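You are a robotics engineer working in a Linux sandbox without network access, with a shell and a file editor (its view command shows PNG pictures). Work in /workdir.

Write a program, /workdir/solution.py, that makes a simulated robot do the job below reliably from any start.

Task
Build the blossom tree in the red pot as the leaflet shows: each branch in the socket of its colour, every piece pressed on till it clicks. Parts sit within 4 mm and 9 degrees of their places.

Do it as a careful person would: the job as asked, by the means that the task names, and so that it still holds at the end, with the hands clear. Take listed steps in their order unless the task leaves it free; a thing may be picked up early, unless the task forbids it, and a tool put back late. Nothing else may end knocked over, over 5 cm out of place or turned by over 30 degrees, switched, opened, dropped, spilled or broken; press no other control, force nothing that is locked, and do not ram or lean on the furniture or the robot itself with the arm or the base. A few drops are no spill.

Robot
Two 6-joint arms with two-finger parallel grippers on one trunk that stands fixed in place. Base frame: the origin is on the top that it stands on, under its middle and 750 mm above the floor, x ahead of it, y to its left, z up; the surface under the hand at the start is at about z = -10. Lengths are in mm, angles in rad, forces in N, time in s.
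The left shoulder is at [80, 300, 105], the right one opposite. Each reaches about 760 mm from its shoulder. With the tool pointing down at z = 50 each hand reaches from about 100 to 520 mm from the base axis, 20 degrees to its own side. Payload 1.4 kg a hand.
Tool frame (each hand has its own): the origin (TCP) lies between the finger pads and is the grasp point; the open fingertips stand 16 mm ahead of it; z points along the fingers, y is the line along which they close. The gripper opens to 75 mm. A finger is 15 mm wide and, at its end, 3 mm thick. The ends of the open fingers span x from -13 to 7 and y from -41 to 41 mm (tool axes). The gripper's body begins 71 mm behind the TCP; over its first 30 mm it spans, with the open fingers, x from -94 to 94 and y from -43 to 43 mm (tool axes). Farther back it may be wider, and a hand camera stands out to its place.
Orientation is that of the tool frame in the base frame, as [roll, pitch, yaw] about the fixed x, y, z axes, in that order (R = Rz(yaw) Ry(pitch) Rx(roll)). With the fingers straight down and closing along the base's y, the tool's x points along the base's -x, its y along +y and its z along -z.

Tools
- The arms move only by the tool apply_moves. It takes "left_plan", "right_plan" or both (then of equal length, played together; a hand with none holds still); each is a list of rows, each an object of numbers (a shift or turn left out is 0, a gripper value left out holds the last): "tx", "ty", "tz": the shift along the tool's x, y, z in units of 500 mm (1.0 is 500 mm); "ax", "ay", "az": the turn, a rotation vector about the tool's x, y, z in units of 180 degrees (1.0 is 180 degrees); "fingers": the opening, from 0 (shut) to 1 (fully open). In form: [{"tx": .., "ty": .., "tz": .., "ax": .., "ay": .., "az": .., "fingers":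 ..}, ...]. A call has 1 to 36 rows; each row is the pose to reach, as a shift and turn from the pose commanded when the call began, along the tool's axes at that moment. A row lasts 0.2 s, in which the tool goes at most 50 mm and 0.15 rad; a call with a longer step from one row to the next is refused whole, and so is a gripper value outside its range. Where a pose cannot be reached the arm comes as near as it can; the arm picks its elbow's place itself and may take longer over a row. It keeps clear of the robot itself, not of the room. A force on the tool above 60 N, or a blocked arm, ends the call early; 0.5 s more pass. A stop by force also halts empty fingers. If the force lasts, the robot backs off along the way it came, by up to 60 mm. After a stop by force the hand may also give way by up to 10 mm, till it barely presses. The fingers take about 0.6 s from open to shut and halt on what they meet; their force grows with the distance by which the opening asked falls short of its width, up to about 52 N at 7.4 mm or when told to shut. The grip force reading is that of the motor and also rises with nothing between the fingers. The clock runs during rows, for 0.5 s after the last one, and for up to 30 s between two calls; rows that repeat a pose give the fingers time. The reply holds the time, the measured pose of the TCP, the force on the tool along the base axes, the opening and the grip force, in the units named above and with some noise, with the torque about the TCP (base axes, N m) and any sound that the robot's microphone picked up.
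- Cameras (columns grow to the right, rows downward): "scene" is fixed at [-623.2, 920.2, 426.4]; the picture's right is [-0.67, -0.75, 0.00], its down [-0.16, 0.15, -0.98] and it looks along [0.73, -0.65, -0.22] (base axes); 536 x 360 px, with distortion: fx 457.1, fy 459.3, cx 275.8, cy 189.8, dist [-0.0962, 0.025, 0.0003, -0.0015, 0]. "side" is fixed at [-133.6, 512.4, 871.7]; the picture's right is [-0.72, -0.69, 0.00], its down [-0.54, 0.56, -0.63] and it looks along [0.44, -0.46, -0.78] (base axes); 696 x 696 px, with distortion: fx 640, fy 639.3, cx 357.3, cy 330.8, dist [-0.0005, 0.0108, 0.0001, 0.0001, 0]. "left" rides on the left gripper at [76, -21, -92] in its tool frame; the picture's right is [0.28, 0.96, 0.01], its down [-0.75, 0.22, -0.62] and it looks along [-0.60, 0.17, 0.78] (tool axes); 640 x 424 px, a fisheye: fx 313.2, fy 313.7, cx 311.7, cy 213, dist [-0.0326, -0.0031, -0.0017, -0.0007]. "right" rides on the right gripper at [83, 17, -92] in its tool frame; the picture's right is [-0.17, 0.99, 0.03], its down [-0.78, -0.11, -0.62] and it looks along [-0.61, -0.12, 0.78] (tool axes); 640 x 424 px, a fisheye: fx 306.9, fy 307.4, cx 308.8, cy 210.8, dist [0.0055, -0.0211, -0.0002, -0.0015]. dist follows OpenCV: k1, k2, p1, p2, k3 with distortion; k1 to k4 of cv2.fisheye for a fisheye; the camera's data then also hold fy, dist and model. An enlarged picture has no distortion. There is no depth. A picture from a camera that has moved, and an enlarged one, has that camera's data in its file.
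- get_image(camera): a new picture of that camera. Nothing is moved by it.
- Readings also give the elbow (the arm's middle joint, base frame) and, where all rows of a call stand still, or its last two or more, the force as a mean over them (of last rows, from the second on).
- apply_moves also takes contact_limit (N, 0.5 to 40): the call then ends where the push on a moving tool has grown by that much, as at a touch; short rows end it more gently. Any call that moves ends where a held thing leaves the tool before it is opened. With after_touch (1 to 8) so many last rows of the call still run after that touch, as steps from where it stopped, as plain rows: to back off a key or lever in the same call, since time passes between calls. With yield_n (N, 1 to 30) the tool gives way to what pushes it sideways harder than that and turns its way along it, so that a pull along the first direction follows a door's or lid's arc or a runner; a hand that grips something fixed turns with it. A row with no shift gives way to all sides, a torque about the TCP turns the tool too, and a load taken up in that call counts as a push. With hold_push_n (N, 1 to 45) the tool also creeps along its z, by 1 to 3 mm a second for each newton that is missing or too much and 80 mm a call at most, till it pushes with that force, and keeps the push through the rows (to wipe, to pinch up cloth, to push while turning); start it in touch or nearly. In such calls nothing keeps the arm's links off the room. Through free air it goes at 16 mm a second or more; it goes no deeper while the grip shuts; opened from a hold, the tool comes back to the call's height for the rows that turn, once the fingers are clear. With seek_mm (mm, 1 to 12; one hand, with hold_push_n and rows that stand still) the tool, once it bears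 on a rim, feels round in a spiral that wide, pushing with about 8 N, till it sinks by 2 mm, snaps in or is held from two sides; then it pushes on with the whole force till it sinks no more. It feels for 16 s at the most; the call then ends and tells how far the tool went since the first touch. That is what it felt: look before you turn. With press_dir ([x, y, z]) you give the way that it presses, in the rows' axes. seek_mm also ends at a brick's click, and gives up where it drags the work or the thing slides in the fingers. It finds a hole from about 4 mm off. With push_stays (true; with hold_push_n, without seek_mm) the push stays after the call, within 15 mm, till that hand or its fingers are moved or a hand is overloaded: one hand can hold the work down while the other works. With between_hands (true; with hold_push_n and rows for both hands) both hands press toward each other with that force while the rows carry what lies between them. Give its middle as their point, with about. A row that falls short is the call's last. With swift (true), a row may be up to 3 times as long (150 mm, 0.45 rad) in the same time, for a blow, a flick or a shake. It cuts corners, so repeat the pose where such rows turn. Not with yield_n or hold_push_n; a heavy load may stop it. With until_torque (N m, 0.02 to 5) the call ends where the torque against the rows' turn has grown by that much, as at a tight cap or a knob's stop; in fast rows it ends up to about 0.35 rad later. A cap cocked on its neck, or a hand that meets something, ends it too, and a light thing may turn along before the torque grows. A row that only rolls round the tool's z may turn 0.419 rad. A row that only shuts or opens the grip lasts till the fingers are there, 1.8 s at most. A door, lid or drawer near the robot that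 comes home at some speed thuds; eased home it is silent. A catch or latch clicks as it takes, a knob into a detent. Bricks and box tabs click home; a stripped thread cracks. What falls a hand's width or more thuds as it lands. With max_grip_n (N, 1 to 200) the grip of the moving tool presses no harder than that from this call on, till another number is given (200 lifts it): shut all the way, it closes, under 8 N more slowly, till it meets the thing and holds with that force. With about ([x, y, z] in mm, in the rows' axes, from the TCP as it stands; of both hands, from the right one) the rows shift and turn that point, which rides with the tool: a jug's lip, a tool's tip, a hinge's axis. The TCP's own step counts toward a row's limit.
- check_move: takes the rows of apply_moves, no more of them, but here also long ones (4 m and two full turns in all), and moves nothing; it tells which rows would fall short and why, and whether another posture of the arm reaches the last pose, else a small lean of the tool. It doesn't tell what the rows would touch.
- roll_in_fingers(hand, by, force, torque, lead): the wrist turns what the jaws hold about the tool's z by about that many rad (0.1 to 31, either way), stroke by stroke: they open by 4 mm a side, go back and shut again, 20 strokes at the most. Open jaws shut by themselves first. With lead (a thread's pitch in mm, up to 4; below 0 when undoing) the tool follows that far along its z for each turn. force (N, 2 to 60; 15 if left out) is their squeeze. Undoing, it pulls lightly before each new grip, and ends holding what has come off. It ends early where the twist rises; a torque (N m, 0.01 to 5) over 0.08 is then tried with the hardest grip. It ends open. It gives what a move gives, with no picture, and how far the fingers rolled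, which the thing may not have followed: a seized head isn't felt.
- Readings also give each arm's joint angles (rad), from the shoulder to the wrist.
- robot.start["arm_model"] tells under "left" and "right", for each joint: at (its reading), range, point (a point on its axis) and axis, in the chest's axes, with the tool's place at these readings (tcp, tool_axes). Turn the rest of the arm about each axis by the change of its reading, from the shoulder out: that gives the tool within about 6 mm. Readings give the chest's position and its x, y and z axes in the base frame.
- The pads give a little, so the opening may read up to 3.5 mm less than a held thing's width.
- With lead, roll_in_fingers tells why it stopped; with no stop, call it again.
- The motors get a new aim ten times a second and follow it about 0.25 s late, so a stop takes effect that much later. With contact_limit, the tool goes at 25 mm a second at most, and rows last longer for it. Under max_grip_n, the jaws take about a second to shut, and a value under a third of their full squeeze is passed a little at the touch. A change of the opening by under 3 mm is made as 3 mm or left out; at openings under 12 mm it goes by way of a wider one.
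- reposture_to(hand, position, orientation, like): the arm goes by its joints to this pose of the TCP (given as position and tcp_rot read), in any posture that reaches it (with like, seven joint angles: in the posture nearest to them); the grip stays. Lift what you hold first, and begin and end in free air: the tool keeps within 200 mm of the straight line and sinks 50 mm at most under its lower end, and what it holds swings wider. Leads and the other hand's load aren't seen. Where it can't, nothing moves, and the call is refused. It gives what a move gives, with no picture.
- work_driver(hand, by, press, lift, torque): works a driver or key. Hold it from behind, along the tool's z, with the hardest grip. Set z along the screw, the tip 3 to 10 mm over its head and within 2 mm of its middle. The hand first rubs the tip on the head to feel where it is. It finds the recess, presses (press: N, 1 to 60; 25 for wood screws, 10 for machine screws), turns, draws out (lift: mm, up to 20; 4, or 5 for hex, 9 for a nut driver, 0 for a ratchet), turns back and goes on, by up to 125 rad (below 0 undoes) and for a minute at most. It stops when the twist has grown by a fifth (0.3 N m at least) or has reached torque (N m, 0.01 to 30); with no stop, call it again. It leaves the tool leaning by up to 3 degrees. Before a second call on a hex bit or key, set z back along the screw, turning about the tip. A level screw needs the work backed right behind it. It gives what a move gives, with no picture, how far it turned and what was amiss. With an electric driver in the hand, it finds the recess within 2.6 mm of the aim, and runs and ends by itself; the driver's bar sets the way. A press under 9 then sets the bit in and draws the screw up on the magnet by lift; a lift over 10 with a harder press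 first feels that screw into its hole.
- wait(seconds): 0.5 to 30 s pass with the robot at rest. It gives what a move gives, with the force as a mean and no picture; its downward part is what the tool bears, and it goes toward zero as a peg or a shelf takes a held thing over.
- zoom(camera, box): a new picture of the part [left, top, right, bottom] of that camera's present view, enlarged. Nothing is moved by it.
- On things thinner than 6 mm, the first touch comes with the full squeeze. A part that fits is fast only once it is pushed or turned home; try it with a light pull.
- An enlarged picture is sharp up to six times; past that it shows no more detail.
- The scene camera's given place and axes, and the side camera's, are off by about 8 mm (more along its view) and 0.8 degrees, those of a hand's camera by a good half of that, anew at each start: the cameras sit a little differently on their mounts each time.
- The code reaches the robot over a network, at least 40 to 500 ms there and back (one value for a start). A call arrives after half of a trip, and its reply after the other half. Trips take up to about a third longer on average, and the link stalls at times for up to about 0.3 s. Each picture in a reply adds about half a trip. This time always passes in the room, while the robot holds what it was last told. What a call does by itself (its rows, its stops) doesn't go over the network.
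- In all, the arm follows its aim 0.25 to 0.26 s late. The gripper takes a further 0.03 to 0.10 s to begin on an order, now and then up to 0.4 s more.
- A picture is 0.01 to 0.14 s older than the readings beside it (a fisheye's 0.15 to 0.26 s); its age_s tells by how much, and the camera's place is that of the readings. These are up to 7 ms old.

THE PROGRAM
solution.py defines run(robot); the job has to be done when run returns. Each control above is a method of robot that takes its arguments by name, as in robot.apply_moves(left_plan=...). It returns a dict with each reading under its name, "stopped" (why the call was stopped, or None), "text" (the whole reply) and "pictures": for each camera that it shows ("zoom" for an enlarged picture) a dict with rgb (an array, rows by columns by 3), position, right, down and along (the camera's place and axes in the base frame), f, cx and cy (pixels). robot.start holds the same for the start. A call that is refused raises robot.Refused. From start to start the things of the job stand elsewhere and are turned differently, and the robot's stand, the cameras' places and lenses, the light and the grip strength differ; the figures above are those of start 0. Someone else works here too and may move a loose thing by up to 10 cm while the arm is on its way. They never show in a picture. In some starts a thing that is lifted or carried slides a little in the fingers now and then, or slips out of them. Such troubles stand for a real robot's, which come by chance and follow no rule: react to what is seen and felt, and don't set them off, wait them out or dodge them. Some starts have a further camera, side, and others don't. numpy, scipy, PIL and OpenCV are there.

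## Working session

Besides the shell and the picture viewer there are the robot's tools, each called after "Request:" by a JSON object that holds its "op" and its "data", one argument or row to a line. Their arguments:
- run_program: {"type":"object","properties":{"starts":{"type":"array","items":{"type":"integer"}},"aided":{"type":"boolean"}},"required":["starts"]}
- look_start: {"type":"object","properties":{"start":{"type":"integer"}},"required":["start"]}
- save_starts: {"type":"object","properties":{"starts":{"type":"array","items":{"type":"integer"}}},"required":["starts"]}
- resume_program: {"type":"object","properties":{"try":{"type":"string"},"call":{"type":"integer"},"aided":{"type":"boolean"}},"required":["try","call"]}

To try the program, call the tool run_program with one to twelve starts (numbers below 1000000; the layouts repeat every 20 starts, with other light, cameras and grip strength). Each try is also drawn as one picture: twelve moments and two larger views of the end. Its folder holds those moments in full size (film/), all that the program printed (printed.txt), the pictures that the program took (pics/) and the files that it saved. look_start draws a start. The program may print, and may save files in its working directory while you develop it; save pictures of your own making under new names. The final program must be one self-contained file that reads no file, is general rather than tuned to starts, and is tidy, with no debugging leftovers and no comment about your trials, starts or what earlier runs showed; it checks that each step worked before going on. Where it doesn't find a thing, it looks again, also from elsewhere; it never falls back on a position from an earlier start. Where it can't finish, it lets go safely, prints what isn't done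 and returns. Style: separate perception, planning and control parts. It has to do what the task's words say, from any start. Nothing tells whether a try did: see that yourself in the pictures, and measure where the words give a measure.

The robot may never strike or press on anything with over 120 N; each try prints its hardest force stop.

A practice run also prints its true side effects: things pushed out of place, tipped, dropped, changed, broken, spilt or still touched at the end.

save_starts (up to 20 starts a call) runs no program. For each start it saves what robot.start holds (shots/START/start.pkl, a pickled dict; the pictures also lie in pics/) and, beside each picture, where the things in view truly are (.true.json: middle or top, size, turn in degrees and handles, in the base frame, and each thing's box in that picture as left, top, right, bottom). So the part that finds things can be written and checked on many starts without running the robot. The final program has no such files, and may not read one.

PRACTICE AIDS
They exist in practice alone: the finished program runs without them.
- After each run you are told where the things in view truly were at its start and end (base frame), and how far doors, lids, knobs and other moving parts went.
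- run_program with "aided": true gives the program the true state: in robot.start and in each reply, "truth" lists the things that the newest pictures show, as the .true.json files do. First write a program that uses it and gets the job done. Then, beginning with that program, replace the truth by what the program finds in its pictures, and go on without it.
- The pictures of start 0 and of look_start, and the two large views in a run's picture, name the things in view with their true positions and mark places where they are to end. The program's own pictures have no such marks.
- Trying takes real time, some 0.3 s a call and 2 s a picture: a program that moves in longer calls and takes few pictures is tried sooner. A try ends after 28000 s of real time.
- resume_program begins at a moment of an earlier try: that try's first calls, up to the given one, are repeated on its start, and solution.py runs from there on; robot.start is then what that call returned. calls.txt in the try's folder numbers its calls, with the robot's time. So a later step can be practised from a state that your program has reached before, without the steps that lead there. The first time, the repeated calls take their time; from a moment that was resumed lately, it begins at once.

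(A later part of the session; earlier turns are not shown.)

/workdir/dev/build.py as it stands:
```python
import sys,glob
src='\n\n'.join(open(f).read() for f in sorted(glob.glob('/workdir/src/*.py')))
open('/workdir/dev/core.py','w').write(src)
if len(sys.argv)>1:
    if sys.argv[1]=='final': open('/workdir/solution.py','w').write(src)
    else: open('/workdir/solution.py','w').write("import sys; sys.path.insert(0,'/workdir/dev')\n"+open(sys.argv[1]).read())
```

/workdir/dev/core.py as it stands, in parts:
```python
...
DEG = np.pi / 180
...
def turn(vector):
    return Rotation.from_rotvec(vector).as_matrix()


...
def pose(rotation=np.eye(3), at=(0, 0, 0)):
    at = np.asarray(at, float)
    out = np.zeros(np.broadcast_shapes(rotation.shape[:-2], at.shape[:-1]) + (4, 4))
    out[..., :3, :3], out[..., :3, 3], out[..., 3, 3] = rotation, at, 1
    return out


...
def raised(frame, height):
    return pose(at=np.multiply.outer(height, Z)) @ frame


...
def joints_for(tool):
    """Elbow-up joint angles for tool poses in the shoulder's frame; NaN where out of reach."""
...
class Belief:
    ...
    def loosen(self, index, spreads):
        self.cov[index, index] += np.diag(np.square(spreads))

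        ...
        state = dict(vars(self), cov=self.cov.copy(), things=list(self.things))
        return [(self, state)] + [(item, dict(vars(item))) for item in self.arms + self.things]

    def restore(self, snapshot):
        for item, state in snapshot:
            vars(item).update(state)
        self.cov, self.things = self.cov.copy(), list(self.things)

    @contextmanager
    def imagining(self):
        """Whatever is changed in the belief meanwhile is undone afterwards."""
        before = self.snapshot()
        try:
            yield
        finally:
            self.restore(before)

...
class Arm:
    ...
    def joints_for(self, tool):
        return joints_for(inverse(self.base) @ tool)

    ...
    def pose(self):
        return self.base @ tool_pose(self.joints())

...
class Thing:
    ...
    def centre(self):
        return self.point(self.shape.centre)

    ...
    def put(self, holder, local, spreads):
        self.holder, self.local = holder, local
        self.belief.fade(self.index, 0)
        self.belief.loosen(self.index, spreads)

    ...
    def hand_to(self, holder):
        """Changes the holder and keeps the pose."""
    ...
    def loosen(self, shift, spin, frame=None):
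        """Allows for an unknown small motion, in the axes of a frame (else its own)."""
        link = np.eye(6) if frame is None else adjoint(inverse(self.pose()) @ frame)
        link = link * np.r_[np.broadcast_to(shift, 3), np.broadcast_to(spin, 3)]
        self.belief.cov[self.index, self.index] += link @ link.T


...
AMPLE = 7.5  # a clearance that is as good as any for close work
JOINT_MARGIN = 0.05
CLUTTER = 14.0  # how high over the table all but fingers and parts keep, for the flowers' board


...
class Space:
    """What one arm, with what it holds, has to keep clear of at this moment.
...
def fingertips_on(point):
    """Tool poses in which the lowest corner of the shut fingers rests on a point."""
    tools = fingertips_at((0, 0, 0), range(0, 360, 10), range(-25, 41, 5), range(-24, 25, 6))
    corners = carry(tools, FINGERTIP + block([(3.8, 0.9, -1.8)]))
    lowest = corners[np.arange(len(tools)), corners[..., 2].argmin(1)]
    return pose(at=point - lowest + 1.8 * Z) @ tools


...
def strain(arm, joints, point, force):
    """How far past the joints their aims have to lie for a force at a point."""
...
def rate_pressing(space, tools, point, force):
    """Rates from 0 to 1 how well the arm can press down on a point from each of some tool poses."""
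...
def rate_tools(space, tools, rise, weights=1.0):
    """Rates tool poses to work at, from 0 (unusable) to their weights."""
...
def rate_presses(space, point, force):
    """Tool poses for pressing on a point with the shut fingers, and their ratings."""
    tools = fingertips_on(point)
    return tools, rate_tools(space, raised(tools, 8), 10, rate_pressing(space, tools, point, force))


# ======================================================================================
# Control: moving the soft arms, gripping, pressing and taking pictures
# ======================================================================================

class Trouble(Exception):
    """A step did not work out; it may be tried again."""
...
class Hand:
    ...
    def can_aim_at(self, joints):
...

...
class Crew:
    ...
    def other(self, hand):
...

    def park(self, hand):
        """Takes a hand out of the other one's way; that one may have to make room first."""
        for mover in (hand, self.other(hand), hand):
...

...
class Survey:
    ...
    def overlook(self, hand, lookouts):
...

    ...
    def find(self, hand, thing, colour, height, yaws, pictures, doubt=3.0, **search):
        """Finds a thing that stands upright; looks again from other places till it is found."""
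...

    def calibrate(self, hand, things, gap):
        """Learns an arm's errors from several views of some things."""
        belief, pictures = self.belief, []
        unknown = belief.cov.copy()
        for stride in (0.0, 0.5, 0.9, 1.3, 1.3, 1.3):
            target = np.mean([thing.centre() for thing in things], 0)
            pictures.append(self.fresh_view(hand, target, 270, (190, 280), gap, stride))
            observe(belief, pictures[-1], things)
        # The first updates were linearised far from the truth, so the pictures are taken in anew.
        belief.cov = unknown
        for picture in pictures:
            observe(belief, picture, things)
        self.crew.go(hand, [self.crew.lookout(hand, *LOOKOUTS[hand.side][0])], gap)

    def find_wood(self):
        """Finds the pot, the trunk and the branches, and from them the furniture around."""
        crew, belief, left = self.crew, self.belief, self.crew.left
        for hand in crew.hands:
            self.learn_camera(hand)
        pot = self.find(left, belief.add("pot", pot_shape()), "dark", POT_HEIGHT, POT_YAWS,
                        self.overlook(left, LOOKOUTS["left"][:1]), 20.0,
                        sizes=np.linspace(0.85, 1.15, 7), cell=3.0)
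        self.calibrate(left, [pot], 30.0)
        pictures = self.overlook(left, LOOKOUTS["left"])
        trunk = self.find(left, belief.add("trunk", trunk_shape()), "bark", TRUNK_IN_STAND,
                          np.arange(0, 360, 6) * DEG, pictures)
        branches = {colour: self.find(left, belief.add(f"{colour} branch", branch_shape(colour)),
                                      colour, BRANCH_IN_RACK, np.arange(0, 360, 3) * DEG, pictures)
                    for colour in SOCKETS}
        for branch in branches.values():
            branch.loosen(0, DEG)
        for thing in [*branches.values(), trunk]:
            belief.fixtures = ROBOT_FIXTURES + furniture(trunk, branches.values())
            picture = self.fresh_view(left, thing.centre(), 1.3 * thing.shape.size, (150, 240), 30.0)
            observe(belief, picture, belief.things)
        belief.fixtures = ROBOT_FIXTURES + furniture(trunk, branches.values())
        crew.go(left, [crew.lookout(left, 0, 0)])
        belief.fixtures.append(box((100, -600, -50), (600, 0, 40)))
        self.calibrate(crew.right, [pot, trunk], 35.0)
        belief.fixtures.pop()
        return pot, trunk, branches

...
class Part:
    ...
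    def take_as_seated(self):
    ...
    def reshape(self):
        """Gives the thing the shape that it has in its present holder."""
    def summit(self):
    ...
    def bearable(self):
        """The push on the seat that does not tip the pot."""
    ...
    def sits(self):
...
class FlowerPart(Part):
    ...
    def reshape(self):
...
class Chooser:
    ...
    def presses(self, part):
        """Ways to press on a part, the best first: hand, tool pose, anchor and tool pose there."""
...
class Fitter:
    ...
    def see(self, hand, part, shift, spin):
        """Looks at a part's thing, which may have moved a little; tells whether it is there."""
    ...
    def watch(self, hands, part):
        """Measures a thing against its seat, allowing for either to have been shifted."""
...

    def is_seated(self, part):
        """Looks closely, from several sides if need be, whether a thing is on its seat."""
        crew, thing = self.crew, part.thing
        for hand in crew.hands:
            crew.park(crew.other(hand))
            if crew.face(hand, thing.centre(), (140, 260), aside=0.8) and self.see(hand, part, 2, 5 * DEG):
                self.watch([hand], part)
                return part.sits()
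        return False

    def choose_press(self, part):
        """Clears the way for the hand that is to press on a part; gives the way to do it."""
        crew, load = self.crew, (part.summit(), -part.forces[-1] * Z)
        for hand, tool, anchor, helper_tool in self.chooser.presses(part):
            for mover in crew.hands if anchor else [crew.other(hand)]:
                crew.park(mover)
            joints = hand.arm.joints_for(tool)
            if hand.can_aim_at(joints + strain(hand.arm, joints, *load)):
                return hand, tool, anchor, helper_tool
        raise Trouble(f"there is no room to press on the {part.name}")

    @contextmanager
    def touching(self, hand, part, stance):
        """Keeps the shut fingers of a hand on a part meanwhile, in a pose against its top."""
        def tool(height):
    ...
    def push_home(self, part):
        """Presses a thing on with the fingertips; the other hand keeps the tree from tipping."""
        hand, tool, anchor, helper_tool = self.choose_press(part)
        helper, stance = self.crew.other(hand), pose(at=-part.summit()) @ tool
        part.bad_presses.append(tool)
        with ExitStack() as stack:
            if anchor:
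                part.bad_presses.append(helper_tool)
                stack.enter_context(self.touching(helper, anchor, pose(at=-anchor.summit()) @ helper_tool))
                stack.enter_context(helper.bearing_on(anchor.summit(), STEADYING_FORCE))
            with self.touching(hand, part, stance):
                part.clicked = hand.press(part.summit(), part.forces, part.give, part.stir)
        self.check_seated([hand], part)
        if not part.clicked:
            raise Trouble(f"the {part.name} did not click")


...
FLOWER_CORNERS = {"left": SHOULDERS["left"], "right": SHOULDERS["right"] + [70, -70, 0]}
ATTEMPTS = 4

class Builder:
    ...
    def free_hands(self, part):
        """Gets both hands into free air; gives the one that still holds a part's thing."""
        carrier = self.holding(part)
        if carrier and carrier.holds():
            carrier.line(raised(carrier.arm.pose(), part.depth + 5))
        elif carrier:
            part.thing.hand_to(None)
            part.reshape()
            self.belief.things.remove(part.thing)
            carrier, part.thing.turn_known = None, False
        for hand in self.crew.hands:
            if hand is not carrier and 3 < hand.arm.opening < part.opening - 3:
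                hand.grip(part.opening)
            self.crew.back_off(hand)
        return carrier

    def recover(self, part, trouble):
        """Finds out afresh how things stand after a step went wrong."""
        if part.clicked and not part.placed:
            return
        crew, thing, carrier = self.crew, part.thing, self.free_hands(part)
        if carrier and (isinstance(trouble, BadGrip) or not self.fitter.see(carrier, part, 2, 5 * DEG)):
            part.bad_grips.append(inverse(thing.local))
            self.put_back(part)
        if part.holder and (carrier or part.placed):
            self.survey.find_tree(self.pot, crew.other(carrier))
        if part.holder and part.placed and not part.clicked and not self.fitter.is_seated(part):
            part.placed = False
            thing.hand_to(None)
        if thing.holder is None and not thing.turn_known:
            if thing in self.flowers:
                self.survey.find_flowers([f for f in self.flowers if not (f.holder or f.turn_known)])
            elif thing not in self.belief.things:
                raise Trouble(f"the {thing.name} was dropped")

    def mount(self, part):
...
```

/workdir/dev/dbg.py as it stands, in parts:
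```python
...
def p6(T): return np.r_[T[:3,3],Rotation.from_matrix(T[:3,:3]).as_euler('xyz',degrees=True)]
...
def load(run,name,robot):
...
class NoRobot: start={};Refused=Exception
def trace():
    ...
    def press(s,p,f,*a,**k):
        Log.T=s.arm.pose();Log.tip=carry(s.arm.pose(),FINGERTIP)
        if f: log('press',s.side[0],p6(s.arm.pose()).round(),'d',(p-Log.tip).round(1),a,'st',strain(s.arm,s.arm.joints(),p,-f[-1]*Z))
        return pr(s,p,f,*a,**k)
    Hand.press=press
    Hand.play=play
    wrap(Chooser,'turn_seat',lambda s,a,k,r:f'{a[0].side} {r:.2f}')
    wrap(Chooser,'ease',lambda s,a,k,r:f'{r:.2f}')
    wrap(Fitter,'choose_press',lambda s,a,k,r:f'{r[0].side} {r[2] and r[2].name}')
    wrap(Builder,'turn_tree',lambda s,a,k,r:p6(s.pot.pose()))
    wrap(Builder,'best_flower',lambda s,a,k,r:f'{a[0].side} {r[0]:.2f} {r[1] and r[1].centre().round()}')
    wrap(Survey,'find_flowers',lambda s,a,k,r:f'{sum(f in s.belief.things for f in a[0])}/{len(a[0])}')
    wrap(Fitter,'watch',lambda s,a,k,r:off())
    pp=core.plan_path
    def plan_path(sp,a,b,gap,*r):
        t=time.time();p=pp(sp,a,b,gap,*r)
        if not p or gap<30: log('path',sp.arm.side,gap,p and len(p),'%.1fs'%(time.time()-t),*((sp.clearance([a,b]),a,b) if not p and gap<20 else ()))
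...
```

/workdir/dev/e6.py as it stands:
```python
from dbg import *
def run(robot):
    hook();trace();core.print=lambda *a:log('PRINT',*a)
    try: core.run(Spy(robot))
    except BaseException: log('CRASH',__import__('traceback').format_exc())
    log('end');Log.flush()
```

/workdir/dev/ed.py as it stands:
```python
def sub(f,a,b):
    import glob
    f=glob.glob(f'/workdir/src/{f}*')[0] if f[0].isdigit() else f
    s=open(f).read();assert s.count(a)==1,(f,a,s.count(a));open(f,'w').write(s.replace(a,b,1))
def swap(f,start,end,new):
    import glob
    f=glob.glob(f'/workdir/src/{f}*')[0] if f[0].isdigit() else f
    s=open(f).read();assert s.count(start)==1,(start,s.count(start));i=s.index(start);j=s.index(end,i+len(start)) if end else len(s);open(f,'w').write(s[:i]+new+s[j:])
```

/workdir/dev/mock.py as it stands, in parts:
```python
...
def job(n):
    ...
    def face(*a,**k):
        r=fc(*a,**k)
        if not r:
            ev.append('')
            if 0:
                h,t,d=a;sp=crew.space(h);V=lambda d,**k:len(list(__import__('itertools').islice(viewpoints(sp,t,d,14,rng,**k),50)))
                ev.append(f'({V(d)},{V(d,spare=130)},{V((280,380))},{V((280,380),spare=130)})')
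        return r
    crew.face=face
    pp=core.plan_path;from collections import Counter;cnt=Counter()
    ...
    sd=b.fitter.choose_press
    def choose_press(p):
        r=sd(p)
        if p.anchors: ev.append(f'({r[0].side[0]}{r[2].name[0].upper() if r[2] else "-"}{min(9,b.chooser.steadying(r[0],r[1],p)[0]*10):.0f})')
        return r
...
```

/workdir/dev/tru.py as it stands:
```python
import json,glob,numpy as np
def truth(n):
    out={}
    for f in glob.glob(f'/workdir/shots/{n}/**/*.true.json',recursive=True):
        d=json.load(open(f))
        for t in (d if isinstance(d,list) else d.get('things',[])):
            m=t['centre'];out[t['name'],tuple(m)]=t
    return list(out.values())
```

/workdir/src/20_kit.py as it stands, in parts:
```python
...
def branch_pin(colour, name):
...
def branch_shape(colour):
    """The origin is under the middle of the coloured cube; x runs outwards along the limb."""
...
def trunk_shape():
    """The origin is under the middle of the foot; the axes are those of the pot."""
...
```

```bash
cd /workdir/dev; cat > q.py <<'E'
from ed import *
sub('60','''        trunk = self.find(left, belief.add("trunk", trunk_shape()), "bark", TRUNK_IN_STAND,
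                          np.arange(0, 360, 6) * DEG, pictures)
        branches = {colour: self.find(left, belief.add(f"{colour} branch", branch_shape(colour)),
                                      colour, BRANCH_IN_RACK, np.arange(0, 360, 3) * DEG, pictures)
                    for colour in SOCKETS}
        for branch in branches.values():
            branch.loosen(0, DEG)
''','''        trunk = self.find_racked(belief.add("trunk", trunk_shape()), pictures)
        branches = {colour: belief.add(f"{colour} branch", branch_shape(colour)) for colour in SOCKETS}
        for branch in branches.values():
            self.find_racked(branch, pictures).loosen(0, DEG)
''')
sub('60','''    def calibrate(self''','''    def find_racked(self, thing, pictures=None):
        """Finds the trunk in its stand or a branch in its rack."""
        left, colour = self.crew.left, thing.name.split()[0]
        look = (colour, BRANCH_IN_RACK) if colour in SOCKETS else ("bark", TRUNK_IN_STAND)
        return self.find(left, thing, *look, np.arange(0, 360, 3) * DEG,
                         pictures or self.overlook(left, LOOKOUTS["left"]))

    def calibrate(self''')
E
python3 q.py; sleep 500; cat mock_hard.txt
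```

```text
31 turn-22 lllllr(rG4)r(r-9)r(rB5)l(l-9)l(r-9)l(r-0)r(r-9)r(rB3)r(rB5)>[240.   0.]l(lR3)l(l-9)l(lR4)rl 306s robot 1362s
25 turn-12 lllllr(rB4)r(r-9)r(rB6)r(r-9)r(r-9)l(lG5)r(r-9)r(rB3)r(rG5)r(rB2)r(r-9)r(lW4)rr 397s robot 1352s
20 turn0 lllllr(rG5)r(r-9)r(rB6)r(r-9)r(r-9)l(lR5)r(r-9)r(rB3)r(rG5)l(lR4)>[200. -80.]l(l-9)>[200. -80.]l(lR5)rr 345s robot 1429s
21 turn0 lllllr(rG5)r(r-9)r(rB6)r(l-9)r(r-9)r(lR5)r(r-9)r(rB3)r(rB4)r(rR3)r(r-9)>[ 240. -120.]l(lR5)rr 297s robot 1342s
```

```bash
cd /workdir/dev; cat mock_hard.txt; grep -n "find_racked" ../src/*.py; pgrep -f mock.py | wc -l
```

```text
31 turn-22 lllllr(rG4)r(r-9)r(rB5)l(l-9)l(r-9)l(r-0)r(r-9)r(rB3)r(rB5)>[240.   0.]l(lR3)l(l-9)l(lR4)rl 306s robot 1362s
25 turn-12 lllllr(rB4)r(r-9)r(rB6)r(r-9)r(r-9)l(lG5)r(r-9)r(rB3)r(rG5)r(rB2)r(r-9)r(lW4)rr 397s robot 1352s
20 turn0 lllllr(rG5)r(r-9)r(rB6)r(r-9)r(r-9)l(lR5)r(r-9)r(rB3)r(rG5)l(lR4)>[200. -80.]l(l-9)>[200. -80.]l(lR5)rr 345s robot 1429s
21 turn0 lllllr(rG5)r(r-9)r(rB6)r(l-9)r(r-9)r(lR5)r(r-9)r(rB3)r(rB4)r(rR3)r(r-9)>[ 240. -120.]l(lR5)rr 297s robot 1342s
22 turn-12 lllllr(rG4)r(r-9)r(rB5)l(l-9)r(r-9)l(lW5)r(r-9)r(rB3)r(rG5)l(lR3)l(l-9)l(lR5)rr 369s robot 1374s
23 turn0 lllllr(rG4)r(r-9)r(rB5)l(l-9)r(r-9)l(lR5)r(r-9)r(rB3)r(rB4)>[280. -40.]l(lR3)l(l-9)l(lR4)rr 286s robot 1383s
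../src/60_job.py:159:    def find_racked(self, thing, pictures=None):
../src/60_job.py:190:        trunk = self.find_racked(belief.add("trunk", trunk_shape()), pictures)
../src/60_job.py:193:            self.find_racked(branch, pictures).loosen(0, DEG)
3
```

```bash
cd /workdir/dev; cat > q.py <<'E'
from ed import *
sub('40','''    """Tool poses for pressing on a point with the shut fingers, and their ratings."""
    tools = fingertips_on(point)
    return tools, rate_tools(space, raised(tools, 8), 10, rate_pressing(space, tools, point, force))
''','''    """Tool poses for pressing on a point with the shut fingers, and their ratings.

    A pose that allows only most of the force is rated low.
    """
    tools = fingertips_on(point)
    full, most = (rate_pressing(space, tools, point, share * force) for share in (1, MOST))
    return tools, rate_tools(space, raised(tools, 8), 10, np.maximum(full, 0.1 * most))
''')
sub('40','JOINT_MARGIN = 0.05\n','JOINT_MARGIN = 0.05\nMOST = 0.7  # the share of the hardest push that is mostly enough\n')
swap('70','    def choose_press(self','    @contextmanager','''    def choose_press(self, part):
        """Clears the way for the hand that is to press on a part; gives the forces and the way."""
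        crew = self.crew
        for hand, tool, anchor, helper_tool in self.chooser.presses(part):
            for mover in crew.hands if anchor else [crew.other(hand)]:
                crew.park(mover)
            joints = hand.arm.joints_for(tool)
            per_newton = strain(hand.arm, joints, part.summit(), -Z)
            for forces in (part.forces, part.forces[:-1], part.forces[:-2], part.forces[:-3]):
                if hand.can_aim_at(joints + forces[-1] * per_newton):
                    return forces, hand, tool, anchor, helper_tool
        raise Trouble(f"there is no room to press on the {part.name}")

''')
sub('70','hand, tool, anchor, helper_tool = self.choose_press(part)','forces, hand, tool, anchor, helper_tool = self.choose_press(part)')
sub('70','hand.press(part.summit(), part.forces,','hand.press(part.summit(), forces,')
sub('mock.py','r=sd(p)','R=sd(p);r=R[1:]')
sub('mock.py',"        return r\n    b.fitter.choose_press","        return R\n    b.fitter.choose_press")
sub('dbg.py',"f'{r[0].side} {r[2] and r[2].name}'","f'{r[0][-1]} {r[1].side} {r[3] and r[3].name}'")
# lost wood
sub('80','''            part.thing.hand_to(None)
            part.reshape()
            self.belief.things.remove(part.thing)
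            carrier, part.thing.turn_known = None, False
''','''            part.thing.put(None, part.thing.taken_from, [3] * 3 + [3 * DEG] * 3)
            part.reshape()
            carrier, part.thing.turn_known = None, False
''')
sub('80','''            elif thing not in self.belief.things:
                raise Trouble(f"the {thing.name} was dropped")
''','''            elif not self.fitter.look_at(part):
                self.survey.find_racked(thing)
''')
swap('70','    def is_seated(self','    def choose_press','''    def look_at(self, part):
        """Looks closely for a thing, from several sides if need be; gives the hand that sees it."""
        for hand in self.crew.hands:
            self.crew.park(self.crew.other(hand))
            if (self.crew.face(hand, part.thing.centre(), (140, 260), aside=0.8)
                    and self.see(hand, part, 2, 5 * DEG)):
                return hand
        return None

    def is_seated(self, part):
        hand = self.look_at(part)
        if hand:
            self.watch([hand], part)
        return bool(hand) and part.sits()

''')
E
python3 q.py; python3 build.py; cat > q.py <<'E'
from dbg import *
B,p=pickle.load(open('/tmp/mock31.pkl','rb'))
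p.nominal_seat=pose(at=branch_pin('blue','tip'));p.take_as_seated();print(p.summit(),p.bearable())
for arm in B.arms:
    sp=Space(B,arm,0,B.arms,True)
    for F in (31,25,20,10):
        t=time.time();T,r=rate_presses(sp,p.summit(),F);print(arm.side,F,(r>0).sum(),r.max().round(3),p6(T[r.argmax()]),arm.joints_for(T[r.argmax()]),'%.1fs'%(time.time()-t))
E
python3 q.py
```

```text
[188.96 293.79 152.3 ] 9.14354809325239
left 31 0 0.0 [ 192.7   298.54  166.98 -153.84  -22.71  169.26] [ 0.18  0.09  0.23  1.78 -0.29  0.35] 0.3s
left 25 8 0.068 [ 187.07  295.46  168.84 -166.8    24.42 -154.46] [ 0.11 -0.77  0.59  1.29 -0.08 -0.31] 0.4s
left 20 29 0.607 [ 187.6   294.    168.99 -173.38   24.85 -157.21] [-0.07 -0.74  0.56  1.31  0.09 -0.43] 0.6s
left 10 57 0.816 [ 184.95  295.74  168.38 -159.43   28.39 -139.88] [ 0.14 -0.92  0.66  1.24 -0.06 -0.49] 1.2s
right 31 1 0.027 [ 189.49  286.8   167.31  149.83   35.96 -148.84] [ 1.32  0.79 -0.85  0.83  0.01  0.61] 0.1s
right 25 1 0.038 [ 189.49  286.8   167.31  149.83   35.96 -148.84] [ 1.32  0.79 -0.85  0.83  0.01  0.61] 0.1s
right 20 1 0.048 [ 189.49  286.8   167.31  149.83   35.96 -148.84] [ 1.32  0.79 -0.85  0.83  0.01  0.61] 0.1s
right 10 1 0.066 [ 189.49  286.8   167.31  149.83   35.96 -148.84] [ 1.32  0.79 -0.85  0.83  0.01  0.61] 0.1s
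```

```bash
cd /workdir/dev; cat > q.py <<'E'
from ed import *
sub('40','MOST = 0.7','MOST = 0.6')
sub('70','''            for forces in (part.forces, part.forces[:-1], part.forces[:-2], part.forces[:-3]):
                if hand.can_aim_at(joints + forces[-1] * per_newton):
                    return forces, hand, tool, anchor, helper_tool
''','''            forces = list(part.forces)
            while forces[-1] >= MOST * part.forces[-1]:
                if hand.can_aim_at(joints + forces[-1] * per_newton):
                    return forces, hand, tool, anchor, helper_tool
                forces.pop()
''')
sub('80','ATTEMPTS = 4','ATTEMPTS = 6')
E
python3 q.py; python3 build.py e6.py; python3 -c "import core"; cat mock_hard.txt | cut -c1-150 | tail -n +7
```

```text
(no output)
```

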